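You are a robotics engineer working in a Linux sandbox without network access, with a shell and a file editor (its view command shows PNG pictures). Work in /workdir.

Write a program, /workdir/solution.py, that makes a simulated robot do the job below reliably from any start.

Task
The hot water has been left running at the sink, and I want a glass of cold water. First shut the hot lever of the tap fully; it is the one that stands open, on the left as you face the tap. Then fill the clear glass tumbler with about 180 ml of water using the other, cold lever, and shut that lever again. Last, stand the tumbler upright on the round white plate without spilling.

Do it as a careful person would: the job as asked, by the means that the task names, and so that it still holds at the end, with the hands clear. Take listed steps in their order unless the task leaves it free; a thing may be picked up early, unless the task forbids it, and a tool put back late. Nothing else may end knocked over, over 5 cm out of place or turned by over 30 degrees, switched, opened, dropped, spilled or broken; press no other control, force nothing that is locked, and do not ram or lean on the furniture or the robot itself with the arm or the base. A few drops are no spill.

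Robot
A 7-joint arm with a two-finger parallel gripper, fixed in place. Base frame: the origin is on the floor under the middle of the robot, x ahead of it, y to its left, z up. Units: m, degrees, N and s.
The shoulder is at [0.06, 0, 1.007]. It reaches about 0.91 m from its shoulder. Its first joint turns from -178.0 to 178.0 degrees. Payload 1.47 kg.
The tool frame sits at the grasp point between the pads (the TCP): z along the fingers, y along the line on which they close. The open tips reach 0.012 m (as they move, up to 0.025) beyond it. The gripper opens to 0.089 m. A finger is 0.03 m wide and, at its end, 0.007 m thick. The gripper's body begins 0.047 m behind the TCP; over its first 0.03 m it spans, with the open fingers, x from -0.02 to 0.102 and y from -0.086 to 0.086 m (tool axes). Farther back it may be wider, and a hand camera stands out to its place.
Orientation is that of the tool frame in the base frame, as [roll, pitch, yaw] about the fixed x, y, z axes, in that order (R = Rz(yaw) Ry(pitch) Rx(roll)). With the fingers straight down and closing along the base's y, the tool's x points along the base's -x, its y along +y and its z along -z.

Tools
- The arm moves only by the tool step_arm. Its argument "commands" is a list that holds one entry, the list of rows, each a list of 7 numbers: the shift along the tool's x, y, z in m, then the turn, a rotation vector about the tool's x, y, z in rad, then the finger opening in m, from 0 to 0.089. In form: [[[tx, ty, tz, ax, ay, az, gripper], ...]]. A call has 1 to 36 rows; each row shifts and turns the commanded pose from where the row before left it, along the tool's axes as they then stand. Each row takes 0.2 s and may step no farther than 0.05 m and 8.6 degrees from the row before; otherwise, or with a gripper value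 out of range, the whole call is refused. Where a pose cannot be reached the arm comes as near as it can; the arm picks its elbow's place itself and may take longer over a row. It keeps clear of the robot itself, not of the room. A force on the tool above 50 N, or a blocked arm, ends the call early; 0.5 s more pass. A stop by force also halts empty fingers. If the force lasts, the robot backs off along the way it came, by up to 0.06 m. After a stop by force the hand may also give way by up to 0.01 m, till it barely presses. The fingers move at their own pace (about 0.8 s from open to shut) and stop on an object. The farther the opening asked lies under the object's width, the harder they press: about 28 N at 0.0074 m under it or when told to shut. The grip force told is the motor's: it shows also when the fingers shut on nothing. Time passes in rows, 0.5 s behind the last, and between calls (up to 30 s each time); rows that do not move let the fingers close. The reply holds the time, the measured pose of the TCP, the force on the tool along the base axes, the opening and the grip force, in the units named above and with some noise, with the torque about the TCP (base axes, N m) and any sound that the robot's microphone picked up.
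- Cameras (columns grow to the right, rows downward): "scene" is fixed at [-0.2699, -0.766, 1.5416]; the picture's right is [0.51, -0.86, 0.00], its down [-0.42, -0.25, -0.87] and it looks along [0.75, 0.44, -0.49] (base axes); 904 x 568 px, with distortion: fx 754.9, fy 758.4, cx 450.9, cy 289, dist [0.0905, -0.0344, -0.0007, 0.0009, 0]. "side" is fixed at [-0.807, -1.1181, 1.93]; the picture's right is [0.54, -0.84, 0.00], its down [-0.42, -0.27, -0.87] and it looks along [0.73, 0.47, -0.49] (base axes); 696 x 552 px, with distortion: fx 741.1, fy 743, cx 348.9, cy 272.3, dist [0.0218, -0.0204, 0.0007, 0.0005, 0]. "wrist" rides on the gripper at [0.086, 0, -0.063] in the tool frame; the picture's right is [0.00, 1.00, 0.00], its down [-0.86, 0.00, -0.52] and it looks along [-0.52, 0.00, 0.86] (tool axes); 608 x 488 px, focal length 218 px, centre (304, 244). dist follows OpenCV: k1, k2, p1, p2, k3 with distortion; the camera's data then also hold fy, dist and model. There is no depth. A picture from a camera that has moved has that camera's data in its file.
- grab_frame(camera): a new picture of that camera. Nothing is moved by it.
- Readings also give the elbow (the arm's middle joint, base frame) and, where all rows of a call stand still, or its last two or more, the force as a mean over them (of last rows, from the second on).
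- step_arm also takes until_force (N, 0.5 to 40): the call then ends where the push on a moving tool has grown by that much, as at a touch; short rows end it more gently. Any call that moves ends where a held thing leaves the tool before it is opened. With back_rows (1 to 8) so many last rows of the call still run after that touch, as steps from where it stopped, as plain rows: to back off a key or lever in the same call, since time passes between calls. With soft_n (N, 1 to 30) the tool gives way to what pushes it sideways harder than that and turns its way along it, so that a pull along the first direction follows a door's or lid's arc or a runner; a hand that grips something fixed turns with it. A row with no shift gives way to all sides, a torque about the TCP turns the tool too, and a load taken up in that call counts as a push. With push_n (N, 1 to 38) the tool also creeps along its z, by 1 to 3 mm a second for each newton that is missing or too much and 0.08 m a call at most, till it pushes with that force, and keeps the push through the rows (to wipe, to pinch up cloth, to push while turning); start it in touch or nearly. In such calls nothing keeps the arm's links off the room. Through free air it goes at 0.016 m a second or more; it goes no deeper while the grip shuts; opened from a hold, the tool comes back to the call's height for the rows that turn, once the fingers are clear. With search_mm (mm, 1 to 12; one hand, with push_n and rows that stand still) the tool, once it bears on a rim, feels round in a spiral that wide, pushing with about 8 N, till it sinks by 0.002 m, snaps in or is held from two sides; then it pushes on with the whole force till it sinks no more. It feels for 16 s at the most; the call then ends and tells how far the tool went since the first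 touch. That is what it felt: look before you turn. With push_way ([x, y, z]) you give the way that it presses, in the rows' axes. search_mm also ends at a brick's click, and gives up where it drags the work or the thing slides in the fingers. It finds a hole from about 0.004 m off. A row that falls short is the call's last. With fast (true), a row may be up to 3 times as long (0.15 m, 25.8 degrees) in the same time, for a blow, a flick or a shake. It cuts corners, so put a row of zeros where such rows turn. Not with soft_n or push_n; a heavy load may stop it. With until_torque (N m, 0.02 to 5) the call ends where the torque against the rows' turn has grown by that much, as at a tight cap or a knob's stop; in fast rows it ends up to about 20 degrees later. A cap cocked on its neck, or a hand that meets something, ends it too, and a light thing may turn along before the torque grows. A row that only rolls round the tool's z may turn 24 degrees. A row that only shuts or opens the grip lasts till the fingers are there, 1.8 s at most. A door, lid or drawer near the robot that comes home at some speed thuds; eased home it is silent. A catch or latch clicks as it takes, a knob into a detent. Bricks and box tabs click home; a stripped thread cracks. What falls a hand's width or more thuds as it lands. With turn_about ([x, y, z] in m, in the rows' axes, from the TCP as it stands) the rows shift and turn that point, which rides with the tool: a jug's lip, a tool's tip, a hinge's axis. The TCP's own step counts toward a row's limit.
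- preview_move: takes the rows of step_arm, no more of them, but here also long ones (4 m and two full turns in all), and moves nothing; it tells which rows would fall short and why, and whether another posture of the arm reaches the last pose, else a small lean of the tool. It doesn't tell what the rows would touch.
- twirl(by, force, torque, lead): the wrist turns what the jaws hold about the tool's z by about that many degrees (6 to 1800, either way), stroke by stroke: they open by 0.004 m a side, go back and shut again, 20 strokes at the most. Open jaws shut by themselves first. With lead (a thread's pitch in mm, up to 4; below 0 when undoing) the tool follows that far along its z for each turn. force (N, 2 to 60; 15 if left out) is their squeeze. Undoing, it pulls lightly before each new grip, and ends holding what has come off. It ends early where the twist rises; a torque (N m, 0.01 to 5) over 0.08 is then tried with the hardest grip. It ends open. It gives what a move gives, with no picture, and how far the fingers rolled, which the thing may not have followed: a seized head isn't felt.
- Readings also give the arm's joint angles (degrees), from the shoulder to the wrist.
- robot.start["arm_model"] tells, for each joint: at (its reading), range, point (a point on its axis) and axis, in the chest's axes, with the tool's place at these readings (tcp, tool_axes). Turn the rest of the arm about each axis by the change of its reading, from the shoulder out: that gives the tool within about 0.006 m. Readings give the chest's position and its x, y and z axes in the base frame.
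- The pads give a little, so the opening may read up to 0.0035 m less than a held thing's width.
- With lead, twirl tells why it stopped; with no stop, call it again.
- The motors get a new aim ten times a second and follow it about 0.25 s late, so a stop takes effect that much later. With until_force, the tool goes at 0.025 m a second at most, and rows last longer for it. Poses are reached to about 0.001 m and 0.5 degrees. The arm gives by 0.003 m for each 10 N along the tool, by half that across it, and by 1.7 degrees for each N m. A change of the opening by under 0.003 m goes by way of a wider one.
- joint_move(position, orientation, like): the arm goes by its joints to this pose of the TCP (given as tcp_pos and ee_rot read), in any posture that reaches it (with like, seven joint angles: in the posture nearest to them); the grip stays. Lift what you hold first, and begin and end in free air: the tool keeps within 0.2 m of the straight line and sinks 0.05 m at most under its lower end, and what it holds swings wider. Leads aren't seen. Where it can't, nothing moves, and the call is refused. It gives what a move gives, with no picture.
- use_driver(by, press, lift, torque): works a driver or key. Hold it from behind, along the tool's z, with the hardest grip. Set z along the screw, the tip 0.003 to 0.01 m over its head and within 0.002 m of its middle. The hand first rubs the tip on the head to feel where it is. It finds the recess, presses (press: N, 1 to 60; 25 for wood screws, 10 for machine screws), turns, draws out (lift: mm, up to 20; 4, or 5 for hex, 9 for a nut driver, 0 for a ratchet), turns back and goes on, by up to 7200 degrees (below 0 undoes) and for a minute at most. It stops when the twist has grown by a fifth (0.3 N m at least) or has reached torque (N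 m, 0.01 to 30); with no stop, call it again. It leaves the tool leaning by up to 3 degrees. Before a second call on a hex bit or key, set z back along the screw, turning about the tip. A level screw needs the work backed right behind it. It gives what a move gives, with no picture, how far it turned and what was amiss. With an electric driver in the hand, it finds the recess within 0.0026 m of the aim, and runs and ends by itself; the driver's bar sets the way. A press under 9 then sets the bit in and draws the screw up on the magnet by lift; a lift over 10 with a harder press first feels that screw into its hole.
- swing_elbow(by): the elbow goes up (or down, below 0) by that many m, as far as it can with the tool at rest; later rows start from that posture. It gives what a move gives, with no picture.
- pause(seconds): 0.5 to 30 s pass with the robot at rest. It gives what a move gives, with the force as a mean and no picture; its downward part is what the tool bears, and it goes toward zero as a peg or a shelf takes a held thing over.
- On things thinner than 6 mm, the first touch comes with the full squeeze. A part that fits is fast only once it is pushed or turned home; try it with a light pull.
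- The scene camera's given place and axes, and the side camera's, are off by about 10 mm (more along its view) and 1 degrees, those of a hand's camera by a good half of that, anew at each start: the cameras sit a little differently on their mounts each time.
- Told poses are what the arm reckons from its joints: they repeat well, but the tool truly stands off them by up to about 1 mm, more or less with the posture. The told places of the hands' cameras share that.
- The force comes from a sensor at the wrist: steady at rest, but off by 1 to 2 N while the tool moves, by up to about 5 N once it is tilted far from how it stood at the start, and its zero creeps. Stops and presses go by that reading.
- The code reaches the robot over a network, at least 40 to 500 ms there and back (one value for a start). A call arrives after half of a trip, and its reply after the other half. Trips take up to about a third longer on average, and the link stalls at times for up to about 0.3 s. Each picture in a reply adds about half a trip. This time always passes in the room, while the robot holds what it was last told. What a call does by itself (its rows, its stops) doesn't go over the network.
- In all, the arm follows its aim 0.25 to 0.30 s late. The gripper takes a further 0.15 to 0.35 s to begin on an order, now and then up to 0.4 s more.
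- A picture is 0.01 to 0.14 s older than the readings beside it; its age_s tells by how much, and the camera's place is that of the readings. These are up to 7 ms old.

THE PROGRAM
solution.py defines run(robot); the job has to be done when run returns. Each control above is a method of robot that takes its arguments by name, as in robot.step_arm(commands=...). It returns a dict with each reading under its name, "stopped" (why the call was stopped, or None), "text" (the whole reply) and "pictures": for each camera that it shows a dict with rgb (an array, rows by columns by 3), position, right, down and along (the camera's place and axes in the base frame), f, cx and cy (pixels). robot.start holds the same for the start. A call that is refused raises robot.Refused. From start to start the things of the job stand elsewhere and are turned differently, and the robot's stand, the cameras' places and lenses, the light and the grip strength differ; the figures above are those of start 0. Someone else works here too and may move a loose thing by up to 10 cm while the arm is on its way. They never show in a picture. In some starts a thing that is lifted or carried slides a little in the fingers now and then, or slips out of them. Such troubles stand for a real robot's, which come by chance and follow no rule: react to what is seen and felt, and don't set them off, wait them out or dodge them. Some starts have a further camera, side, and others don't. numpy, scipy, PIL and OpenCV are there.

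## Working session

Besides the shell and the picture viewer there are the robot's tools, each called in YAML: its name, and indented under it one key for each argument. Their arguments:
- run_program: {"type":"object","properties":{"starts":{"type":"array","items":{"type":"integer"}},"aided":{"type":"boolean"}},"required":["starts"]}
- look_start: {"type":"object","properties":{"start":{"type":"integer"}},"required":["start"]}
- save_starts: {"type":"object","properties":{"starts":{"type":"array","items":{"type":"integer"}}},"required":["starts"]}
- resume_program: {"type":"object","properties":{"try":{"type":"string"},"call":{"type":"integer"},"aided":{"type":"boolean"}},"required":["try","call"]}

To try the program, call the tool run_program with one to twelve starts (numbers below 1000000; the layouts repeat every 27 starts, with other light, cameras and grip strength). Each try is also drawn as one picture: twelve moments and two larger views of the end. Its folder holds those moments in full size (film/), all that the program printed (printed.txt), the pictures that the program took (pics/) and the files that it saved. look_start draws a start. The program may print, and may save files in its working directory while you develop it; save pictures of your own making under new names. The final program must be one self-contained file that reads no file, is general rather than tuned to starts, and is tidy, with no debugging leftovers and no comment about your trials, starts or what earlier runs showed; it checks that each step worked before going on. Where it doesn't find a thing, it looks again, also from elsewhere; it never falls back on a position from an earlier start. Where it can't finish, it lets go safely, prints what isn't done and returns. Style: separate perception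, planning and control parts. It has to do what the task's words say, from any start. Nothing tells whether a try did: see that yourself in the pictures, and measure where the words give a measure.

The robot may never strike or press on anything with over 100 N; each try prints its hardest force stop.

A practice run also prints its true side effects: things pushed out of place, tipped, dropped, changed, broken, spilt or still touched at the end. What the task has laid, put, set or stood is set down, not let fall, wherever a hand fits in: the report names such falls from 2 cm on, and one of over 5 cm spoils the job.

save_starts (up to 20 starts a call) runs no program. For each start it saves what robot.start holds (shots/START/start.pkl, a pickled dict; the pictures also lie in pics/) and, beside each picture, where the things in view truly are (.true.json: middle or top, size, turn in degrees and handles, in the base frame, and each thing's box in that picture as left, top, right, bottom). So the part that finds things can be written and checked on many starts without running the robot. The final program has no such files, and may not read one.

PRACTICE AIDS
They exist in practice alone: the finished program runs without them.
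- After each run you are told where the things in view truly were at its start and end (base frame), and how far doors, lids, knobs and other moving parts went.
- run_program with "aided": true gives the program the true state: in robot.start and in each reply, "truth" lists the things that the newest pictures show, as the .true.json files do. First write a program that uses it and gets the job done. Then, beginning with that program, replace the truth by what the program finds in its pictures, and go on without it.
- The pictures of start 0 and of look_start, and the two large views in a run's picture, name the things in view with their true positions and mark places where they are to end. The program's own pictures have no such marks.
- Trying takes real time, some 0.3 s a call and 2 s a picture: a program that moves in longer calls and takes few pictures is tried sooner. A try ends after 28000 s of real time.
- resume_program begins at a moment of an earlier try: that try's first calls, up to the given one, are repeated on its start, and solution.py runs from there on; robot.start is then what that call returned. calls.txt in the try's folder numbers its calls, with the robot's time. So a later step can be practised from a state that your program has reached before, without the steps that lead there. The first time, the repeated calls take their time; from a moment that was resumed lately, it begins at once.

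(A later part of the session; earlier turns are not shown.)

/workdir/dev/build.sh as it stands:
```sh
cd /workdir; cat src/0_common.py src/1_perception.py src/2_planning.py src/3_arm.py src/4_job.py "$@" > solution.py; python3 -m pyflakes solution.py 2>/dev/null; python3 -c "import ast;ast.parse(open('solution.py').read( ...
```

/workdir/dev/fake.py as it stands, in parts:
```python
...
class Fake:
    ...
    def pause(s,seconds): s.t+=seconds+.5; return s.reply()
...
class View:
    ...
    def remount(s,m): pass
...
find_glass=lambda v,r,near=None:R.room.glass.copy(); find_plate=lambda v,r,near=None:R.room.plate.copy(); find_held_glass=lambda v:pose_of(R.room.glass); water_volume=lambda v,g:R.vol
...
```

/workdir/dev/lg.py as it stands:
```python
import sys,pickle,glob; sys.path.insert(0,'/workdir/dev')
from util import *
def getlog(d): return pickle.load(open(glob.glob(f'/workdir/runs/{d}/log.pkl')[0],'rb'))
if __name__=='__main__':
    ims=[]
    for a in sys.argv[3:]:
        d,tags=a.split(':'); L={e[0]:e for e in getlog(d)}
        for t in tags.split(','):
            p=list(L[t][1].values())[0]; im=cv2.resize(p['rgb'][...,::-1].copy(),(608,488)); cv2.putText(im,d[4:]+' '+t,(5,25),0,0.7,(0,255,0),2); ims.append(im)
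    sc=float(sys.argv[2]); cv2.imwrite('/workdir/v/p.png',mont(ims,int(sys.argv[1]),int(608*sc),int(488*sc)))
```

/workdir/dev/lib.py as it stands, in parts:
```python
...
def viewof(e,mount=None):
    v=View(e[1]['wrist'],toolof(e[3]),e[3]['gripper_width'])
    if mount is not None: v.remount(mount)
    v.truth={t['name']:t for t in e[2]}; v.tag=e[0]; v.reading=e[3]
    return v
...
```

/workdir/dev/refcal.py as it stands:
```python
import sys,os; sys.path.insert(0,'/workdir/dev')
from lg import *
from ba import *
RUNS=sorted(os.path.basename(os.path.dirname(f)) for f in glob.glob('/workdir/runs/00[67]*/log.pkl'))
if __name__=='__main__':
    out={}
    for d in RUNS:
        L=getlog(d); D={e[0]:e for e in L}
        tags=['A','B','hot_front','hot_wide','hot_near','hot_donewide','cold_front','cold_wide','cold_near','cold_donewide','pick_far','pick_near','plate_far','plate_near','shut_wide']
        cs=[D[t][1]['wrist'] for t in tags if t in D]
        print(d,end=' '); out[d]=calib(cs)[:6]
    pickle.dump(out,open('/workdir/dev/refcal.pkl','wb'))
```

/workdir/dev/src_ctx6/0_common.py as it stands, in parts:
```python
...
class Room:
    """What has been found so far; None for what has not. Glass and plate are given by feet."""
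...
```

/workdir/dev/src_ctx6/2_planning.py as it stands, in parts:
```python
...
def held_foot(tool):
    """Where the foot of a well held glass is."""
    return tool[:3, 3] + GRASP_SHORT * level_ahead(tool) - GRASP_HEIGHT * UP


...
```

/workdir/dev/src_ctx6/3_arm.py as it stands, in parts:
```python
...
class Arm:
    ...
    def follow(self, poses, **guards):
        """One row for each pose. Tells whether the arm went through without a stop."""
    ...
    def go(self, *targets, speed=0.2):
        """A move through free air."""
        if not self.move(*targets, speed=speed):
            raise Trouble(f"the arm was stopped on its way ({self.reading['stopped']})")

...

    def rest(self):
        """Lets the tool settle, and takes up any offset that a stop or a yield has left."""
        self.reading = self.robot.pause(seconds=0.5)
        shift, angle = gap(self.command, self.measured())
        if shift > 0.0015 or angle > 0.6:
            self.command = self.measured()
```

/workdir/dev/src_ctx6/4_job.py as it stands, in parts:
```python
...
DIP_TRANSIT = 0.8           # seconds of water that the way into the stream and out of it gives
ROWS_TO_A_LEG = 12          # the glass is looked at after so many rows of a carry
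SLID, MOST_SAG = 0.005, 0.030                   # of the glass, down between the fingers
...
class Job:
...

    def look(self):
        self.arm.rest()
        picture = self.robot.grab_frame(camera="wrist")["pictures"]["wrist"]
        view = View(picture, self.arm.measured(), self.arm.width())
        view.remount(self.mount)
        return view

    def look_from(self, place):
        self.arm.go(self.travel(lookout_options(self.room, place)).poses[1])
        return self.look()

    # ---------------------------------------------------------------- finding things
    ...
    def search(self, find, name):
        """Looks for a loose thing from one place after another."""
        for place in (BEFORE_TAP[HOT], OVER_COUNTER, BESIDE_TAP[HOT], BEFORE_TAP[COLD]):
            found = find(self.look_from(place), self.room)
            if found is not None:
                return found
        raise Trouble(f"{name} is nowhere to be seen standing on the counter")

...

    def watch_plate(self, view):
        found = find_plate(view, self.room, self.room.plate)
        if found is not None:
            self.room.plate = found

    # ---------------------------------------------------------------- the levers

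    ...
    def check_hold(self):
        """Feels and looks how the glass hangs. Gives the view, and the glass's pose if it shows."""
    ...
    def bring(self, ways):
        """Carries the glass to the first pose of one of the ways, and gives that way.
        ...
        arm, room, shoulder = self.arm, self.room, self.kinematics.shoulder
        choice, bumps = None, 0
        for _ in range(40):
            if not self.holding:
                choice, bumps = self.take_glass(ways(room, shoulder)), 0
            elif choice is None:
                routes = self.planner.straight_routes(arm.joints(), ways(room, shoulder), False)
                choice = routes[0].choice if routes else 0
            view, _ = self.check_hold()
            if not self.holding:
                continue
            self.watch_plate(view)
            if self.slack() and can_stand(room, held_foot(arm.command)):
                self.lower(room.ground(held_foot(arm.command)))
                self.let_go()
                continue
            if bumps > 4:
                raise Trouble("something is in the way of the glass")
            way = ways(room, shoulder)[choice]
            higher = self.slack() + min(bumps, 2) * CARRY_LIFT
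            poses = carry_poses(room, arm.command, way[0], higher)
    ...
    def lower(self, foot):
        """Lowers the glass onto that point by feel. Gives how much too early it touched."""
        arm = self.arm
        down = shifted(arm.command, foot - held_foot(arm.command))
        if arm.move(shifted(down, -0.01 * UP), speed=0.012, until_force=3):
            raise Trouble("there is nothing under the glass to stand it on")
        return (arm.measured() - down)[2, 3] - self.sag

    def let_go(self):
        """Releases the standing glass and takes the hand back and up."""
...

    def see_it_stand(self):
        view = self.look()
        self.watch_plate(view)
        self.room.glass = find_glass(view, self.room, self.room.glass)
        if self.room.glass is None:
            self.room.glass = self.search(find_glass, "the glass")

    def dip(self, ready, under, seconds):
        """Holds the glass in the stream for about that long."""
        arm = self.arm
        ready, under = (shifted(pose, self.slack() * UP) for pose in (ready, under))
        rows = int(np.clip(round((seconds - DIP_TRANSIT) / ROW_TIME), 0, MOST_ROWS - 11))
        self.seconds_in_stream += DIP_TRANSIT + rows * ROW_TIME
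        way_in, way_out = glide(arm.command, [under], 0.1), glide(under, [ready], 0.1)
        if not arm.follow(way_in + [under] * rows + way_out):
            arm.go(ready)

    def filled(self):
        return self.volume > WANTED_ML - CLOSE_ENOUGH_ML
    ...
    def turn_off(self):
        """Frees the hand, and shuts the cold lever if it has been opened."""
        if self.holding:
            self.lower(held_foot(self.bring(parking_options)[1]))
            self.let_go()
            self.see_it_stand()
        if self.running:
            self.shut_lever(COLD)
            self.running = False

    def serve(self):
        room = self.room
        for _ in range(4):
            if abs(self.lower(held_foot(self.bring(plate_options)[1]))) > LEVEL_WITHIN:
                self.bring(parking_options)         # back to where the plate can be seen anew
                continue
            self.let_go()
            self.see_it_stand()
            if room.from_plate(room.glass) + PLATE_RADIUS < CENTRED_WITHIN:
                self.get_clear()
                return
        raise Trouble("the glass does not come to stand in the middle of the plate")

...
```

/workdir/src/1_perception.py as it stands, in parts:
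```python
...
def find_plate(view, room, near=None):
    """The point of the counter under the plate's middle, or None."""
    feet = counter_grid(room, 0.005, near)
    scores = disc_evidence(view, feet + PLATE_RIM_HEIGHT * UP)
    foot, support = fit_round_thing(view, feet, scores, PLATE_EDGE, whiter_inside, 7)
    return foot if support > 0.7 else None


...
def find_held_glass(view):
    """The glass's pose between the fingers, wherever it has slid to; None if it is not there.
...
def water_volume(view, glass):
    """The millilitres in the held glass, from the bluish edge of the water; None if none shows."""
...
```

```bash
cd /workdir; python3 dev/lg.py 3 1.0 013_start2:18_check_hold,19_check_hold,20_check_hold 014_start118:19_check_hold,20_check_hold,21_check_hold; grep -n "" runs/013_start2/calls.txt | sed -n 78,100p | cut -c1-160
```

```text
78:78 157.2 s grab_frame
79:79 161.8 s step_arm
80:80 162.9 s pause
81:81 162.9 s grab_frame
82:82 168.7 s step_arm
83:83 169.8 s pause
84:84 169.9 s grab_frame
85:85 173.6 s step_arm
86:86 174.7 s pause
87:87 174.8 s grab_frame
88:88 176.1 s pause
89:89 176.2 s grab_frame
90:90 180.7 s step_arm
91:91 181.8 s pause
92:92 181.9 s grab_frame
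93:93 186.5 s step_arm
94:94 187.6 s pause
95:95 187.7 s grab_frame
96:96 192.3 s step_arm
97:97 193.4 s pause
98:98 193.5 s grab_frame
99:99 198.0 s step_arm
100:100 199.1 s pause
```

View /workdir/v/p.png

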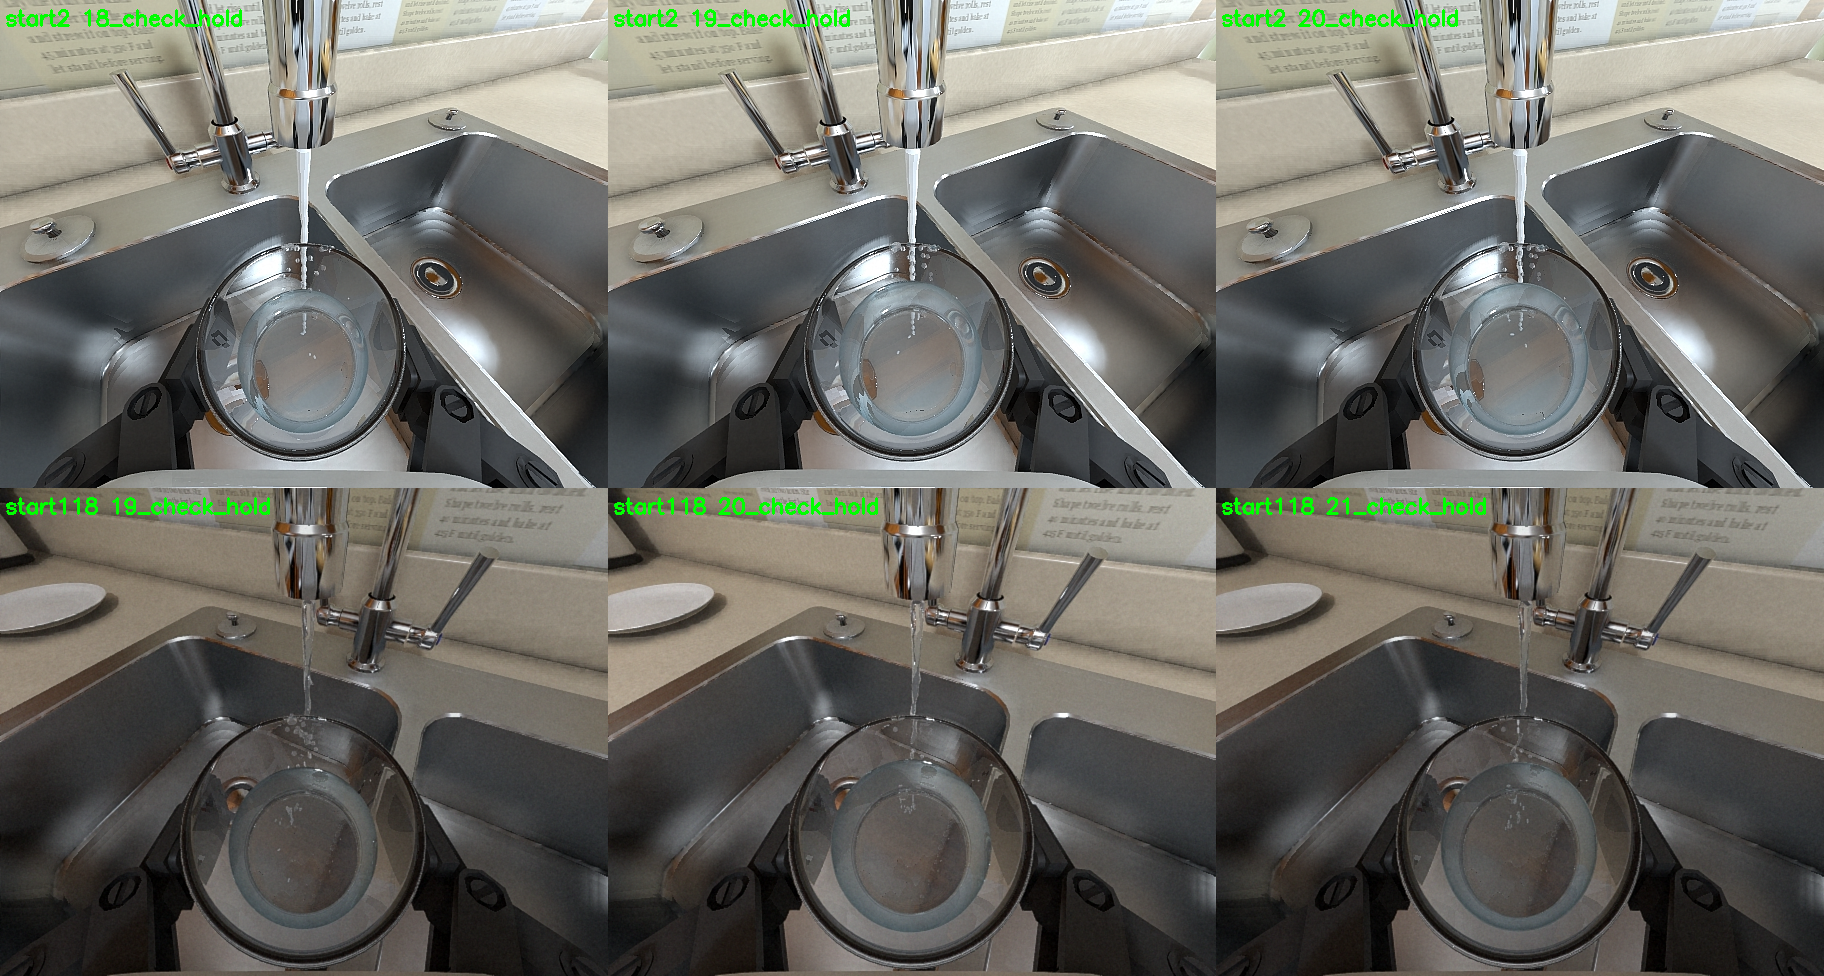

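```bash
cd /workdir && cat > dev/t_wt.py <<'E'
from lib import *
import os
E=[];F=[]
for d in sys.argv[1:] or [os.path.basename(os.path.dirname(p)) for p in sorted(glob.glob('/workdir/runs/01[1-9]*/log.pkl'))]:
    L=getlog(d); mount=L[-1][4][0]; o=[]; fz=lambda e:e[3].get('mean force',e[3]['ft_force'])[2]
    for a,b in zip(L,L[1:]):
        if 'close_in' in a[0] and 'check_hold' in b[0]:
            v=viewof(b,mount); w=water_volume(v,find_held_glass(v)); o.append((round(fz(a)-fz(b),2),w and round(w)))
            (F if w else E).append((fz(a)-fz(b),w or 0))
    print(d,[(float(a),b) for a,b in o])
E=np.array(E);F=np.array(F); print('empty',E[:,0].mean(),E[:,0].std(),len(E),'full',F.mean(0),F[:,0].std(),len(F),'ml by weight',(F[:,0].mean()-E[:,0].mean())/9.81e-3)
print(L[5][3].keys())
E
cd dev; python3 t_wt.py; cd ..; for r in runs/006_* runs/007_*; do echo $r $(grep -E "^(tare|weigh) " $r/printed.txt | sed 's/.* F \[[^,]*,[^,]*, \([^]]*\)\].*/\1/' | tr '\n' ' '); done
```

```text
011_start43 [(2.66, None), (4.32, 164)]
011_start45 [(2.91, None), (4.08, 166)]
013_start107 [(2.58, None), (4.13, 165), (4.51, 165)]
013_start2 [(2.64, None), (4.46, 168), (4.53, 168)]
014_start108 [(2.23, None), (4.2, 169)]
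014_start112 [(2.71, None), (4.27, 168)]
014_start116 [(2.87, None), (2.51, None), (4.07, 167)]
014_start118 [(2.9, None), (4.5, 167)]
empty 2.6677777777777774 0.20557657550183517 9 full [  4.307  166.7281] 0.1742440816785464 10 ml by weight 167.0970664854458
dict_keys(['stopped', 'text', 'time_s', 'tcp_pos', 'ee_rot', 'ft_force', 'mean force', 'ft_torque', 'gripper_width', 'grip_force', 'joint angles', 'elbow', 'chest position', 'chest axes', 'truth'])
runs/006_start16 0.08 -2.77 0.01 -4.48
runs/006_start3 0.19 -2.51 -0.07 -4.44
runs/007_start0 -1.44 -4.01 -1.51 -5.97
runs/007_start11 0.67 -2.2 0.54 -4.12
runs/007_start13 -0.8 -3.4 -0.37 -5.05
runs/007_start2 0.1 -2.56
runs/007_start20 -0.11 -2.9 -0.06 -4.63
runs/007_start22 0.8 -1.87 1.13 -3.39
runs/007_start24 -0.13 -2.76 -0.45 -4.84
runs/007_start5 0.31 -2.46 0.23 0.15
runs/007_start7 -0.9 -3.55 -0.8 -1.31
runs/007_start9 0.19 -2.43 0.2 -4.35
```

```bash
cd /workdir && python3 - <<'E'
p='src/3_arm.py'; s=open(p).read()
s=s.replace('''    def rest(self):
        """Lets the tool settle, and takes up any offset that a stop or a yield has left."""
        self.reading = self.robot.pause(seconds=0.5)''','''    def rest(self, seconds=0.5):
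        """Lets the tool settle, and takes up any offset that a stop or a yield has left."""
        self.reading = self.robot.pause(seconds=seconds)''')
open(p,'w').write(s)
p='src/4_job.py'; s=open(p).read()
s=s.replace('''ROWS_TO_A_LEG = 12 ''','''STILLING = 2.0              # seconds for the water to come to rest before its level is read
ROWS_TO_A_LEG = 12 ''')
s=s.replace('''        if not arm.follow(way_in + [under] * rows + way_out):
            arm.go(ready)
''','''        if not arm.follow(way_in + [under] * rows + way_out):
            arm.go(ready)
        arm.rest(STILLING)
''')
open(p,'w').write(s)
import glob
for f in sorted(glob.glob('src/*.py')):
    s=open(f).read().strip('\n')+'\n'
    if not f.startswith('src/0'): s='\n\n'+s
    open(f,'w').write(s)
E
sh dev/build.sh; awk 'length>100{print FILENAME": "FNR": "length}' solution.py; python3 -m pyflakes solution.py; python3 -m pycodestyle --max-line-length=100 solution.py 2>&1 | head; grep -n -B4 "^# =====" solution.py | head -60; cd dev; OMP_NUM_THREADS=1 python3 fake.py 3 | cut -c1-150
```

```text
python3.13: No module named pycodestyle
21-class Trouble(Exception):
22-    """A step could not be done."""
23-
24-
25:# ======================================================================================
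26-# Geometry, and the shapes of the things
27:# ======================================================================================
--
141-        places[..., 2] = WORKTOP + PLATE_WELL_HEIGHT * (self.from_plate(places) < 0)
142-        return places
143-
144-
145:# ======================================================================================
146-# Perception
147:# ======================================================================================
--
593-        scores = scores + np.mean(clear * (inside.mean(-1) - outside.mean(-1)), 1)
594-    return angles[np.argmax(scores)] if scores.max() > 0.2 else None
595-
596-
597:# ======================================================================================
598-# Planning
599:# ======================================================================================
--
986-    poses[:, 2, 3] = WORKTOP + rim + CARRY_LIFT + GRASP_HEIGHT + higher
987-    return poses
988-
989-
990:# ======================================================================================
991-# Control: the arm
992:# ======================================================================================
--
1075-        if shift > 0.0015 or angle > 0.6:
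1076-            self.command = self.measured()
1077-
1078-
1079:# ======================================================================================
1080-# Control: the job
1081:# ======================================================================================
3 0.2 0.7 0.1 J1.1 2.9 1.0 1.7 0.6 1.3 J2.0 J1.5 0.8 | t 306 calls 125 pics 34 cpu 19 vol 178 {'-jerk': (-0.127, 11), '-miss': (-0.0, 305), 'arm': (0.
python3.13: No module named pyflakes
```

```bash
cd /workdir && cat > dev/t_pl.py <<'E'
from lib import *
import os,time
for d in sys.argv[1:] or [os.path.basename(os.path.dirname(p)) for p in sorted(glob.glob('/workdir/runs/01[1-9]*/log.pkl'))]:
    L=getlog(d); mount,rv=L[-1][4]; room=Room(**rv); T=[t for e in L for t in e[2] if t['name']=='plate'][0]['top']; o=[]; t0=time.time()
    for e in L[5:]:
        f=find_plate(viewof(e,mount),room,room.plate); o.append('-' if f is None else '%.0f'%(1e3*np.linalg.norm((f-T)[:2])))
    print(d[4:],' '.join(o),'%.2f s each'%((time.time()-t0)/len(o)),flush=True)
E
cd dev; OMP_NUM_THREADS=1 python3 t_pl.py
```

```text
start43 - 0 2 2 2 1 2 2 4 - - - - - - 2 3 4 2 1 2 0 2 2 1 1 1 1 - - 0 0.07 s each
start45 6 3 3 3 3 4 5 3 4 4 - - - - - - - - - - 3 3 2 2 3 3 3 4 4 2 1 1 - - 1 0.08 s each
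start107 - - 1 1 1 0 0 1 0 - - - - - - - - - 0 0 1 1 1 0 1 1 1 0 1 1 1 1 - - 0 0.06 s each
start2 - 1 1 0 0 1 1 1 1 - - - - - - - - - 0 0 1 1 1 1 0 0 1 1 1 1 0 1 2 - - 1 0.06 s each
start108 - 1 1 1 - - 1 0 1 - - - - - - 1 0 0 1 1 1 1 1 1 - - 1 2 - - 1 0.06 s each
start112 - 0 0 2 - - - - 1 1 1 2 1 1 1 1 2 2 2 2 1 1 - 0 0 - - - - - - - 1 0.07 s each
start116 - 1 1 1 1 1 1 1 1 1 1 1 1 2 2 3 - - - - - 3 3 2 2 1 1 1 1 2 2 2 1 1 - - 1 0.06 s each
start118 - - 3 2 2 2 2 2 2 4 5 7 7 7 6 6 6 5 4 3 3 2 3 - 2 2 2 2 2 2 2 3 2 2 2 1 2 2 1 2 3 3 2 3 2 - 1 0.06 s each
```

```bash
cd /workdir && python3 - <<'E'
p='src/4_job.py'; s=open(p).read()
def rep(a,b):
    global s
    assert s.count(a)==1,a; s=s.replace(a,b)
rep('''    def look(self):
        self.arm.rest()
''','''    def look(self):
        """A picture from the hand. Each one is used to keep track of the plate."""
        self.arm.rest()
''')
rep('''        view.remount(self.mount)
        return view
''','''        view.remount(self.mount)
        room = self.room
        if room and room.plate is not None:
            plate = find_plate(view, room, room.plate)
            room.plate = room.plate if plate is None else plate
        return view
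''')
rep('''    def watch_plate(self, view):
        found = find_plate(view, self.room, self.room.plate)
        if found is not None:
            self.room.plate = found

''','')
rep('''            view, _ = self.check_hold()
            if not self.holding:
                continue
            self.watch_plate(view)
''','''            self.check_hold()
            if not self.holding:
                continue
''')
rep('''    def see_it_stand(self):
        view = self.look()
        self.watch_plate(view)
        self.room.glass = find_glass(view, self.room, self.room.glass)
        if self.room.glass is None:
            self.room.glass = self.search(find_glass, "the glass")
''','''    def see_it_stand(self):
        self.room.glass = find_glass(self.look(), self.room, self.room.glass)
        if self.room.glass is None:
            self.room.glass = self.search(find_glass, "the glass")

    def park(self):
        """Stands the held glass on the counter."""
        self.lower(held_foot(self.bring(parking_options)[1]))
        self.let_go()
        self.see_it_stand()
''')
rep('''        if self.holding:
            self.lower(held_foot(self.bring(parking_options)[1]))
            self.let_go()
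            self.see_it_stand()
        if self.running:''','''        if self.holding:
            self.park()
        if self.running:''')
rep('''                self.bring(parking_options)         # back to where the plate can be seen anew
                continue
''','''                self.park()                         # it met the rim, or the bare counter
                room.plate = self.search(find_plate, "the plate")
                continue
''')
open(p,'w').write(s)
E
sh dev/build.sh; cd dev; OMP_NUM_THREADS=1 python3 fake.py 3 110,0,0,-.1,0| cut -c1-150; sed -n '/def bring/,/def lower/p' ../src/4_job.py
```

```text
3 0.2 0.7 0.1 J1.1 2.9 1.0 1.7 0.6 1.3 J2.0 J1.5 0.8 | t 306 calls 125 pics 34 cpu 19 vol 178 {'-jerk': (-0.127, 11), '-miss': (-0.0, 305), 'arm': (0.
110,0,0,-.1,0 0.4 0.7 0.1 0.3 2.6 0.4 0.9 0.7 1.4 1.9 0.6 0.7 | t 296 calls 120 pics 33 cpu 19 vol 178 {'-jerk': (-0.133, 98), '-miss': (-0.0, 296), '
    def bring(self, ways):
        """Carries the glass to the first pose of one of the ways, and gives that way.

        It takes the glass first, and anew whenever it has slid or slipped.
        """
        arm, room, shoulder = self.arm, self.room, self.kinematics.shoulder
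        choice, bumps = None, 0
        for _ in range(40):
            if not self.holding:
                choice, bumps = self.take_glass(ways(room, shoulder)), 0
            elif choice is None:
                routes = self.planner.straight_routes(arm.joints(), ways(room, shoulder), False)
                choice = routes[0].choice if routes else 0
            self.check_hold()
            if not self.holding:
                continue
            if self.slack() and can_stand(room, held_foot(arm.command)):
                self.lower(room.ground(held_foot(arm.command)))
                self.let_go()
                continue
            if bumps > 4:
                raise Trouble("something is in the way of the glass")
            way = ways(room, shoulder)[choice]
            higher = self.slack() + min(bumps, 2) * CARRY_LIFT
            poses = carry_poses(room, arm.command, way[0], higher)
            if gap(arm.command, poses[0])[0] > 0.002:
                arm.move(poses[0], speed=0.04)
            if gap(poses[0], poses[-1])[0] < 0.005:
                return way
            bumps += not arm.follow(poses[1:ROWS_TO_A_LEG + 1], until_force=2.5)
        raise Trouble("the glass does not get there")

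    def lower(self, foot):
```

```bash
cd /workdir; sh dev/build.sh dev/wrap.py; rm -rf dev/src_ctx6; cp -r src dev/src_ctx6
```

```text
(no output)
```

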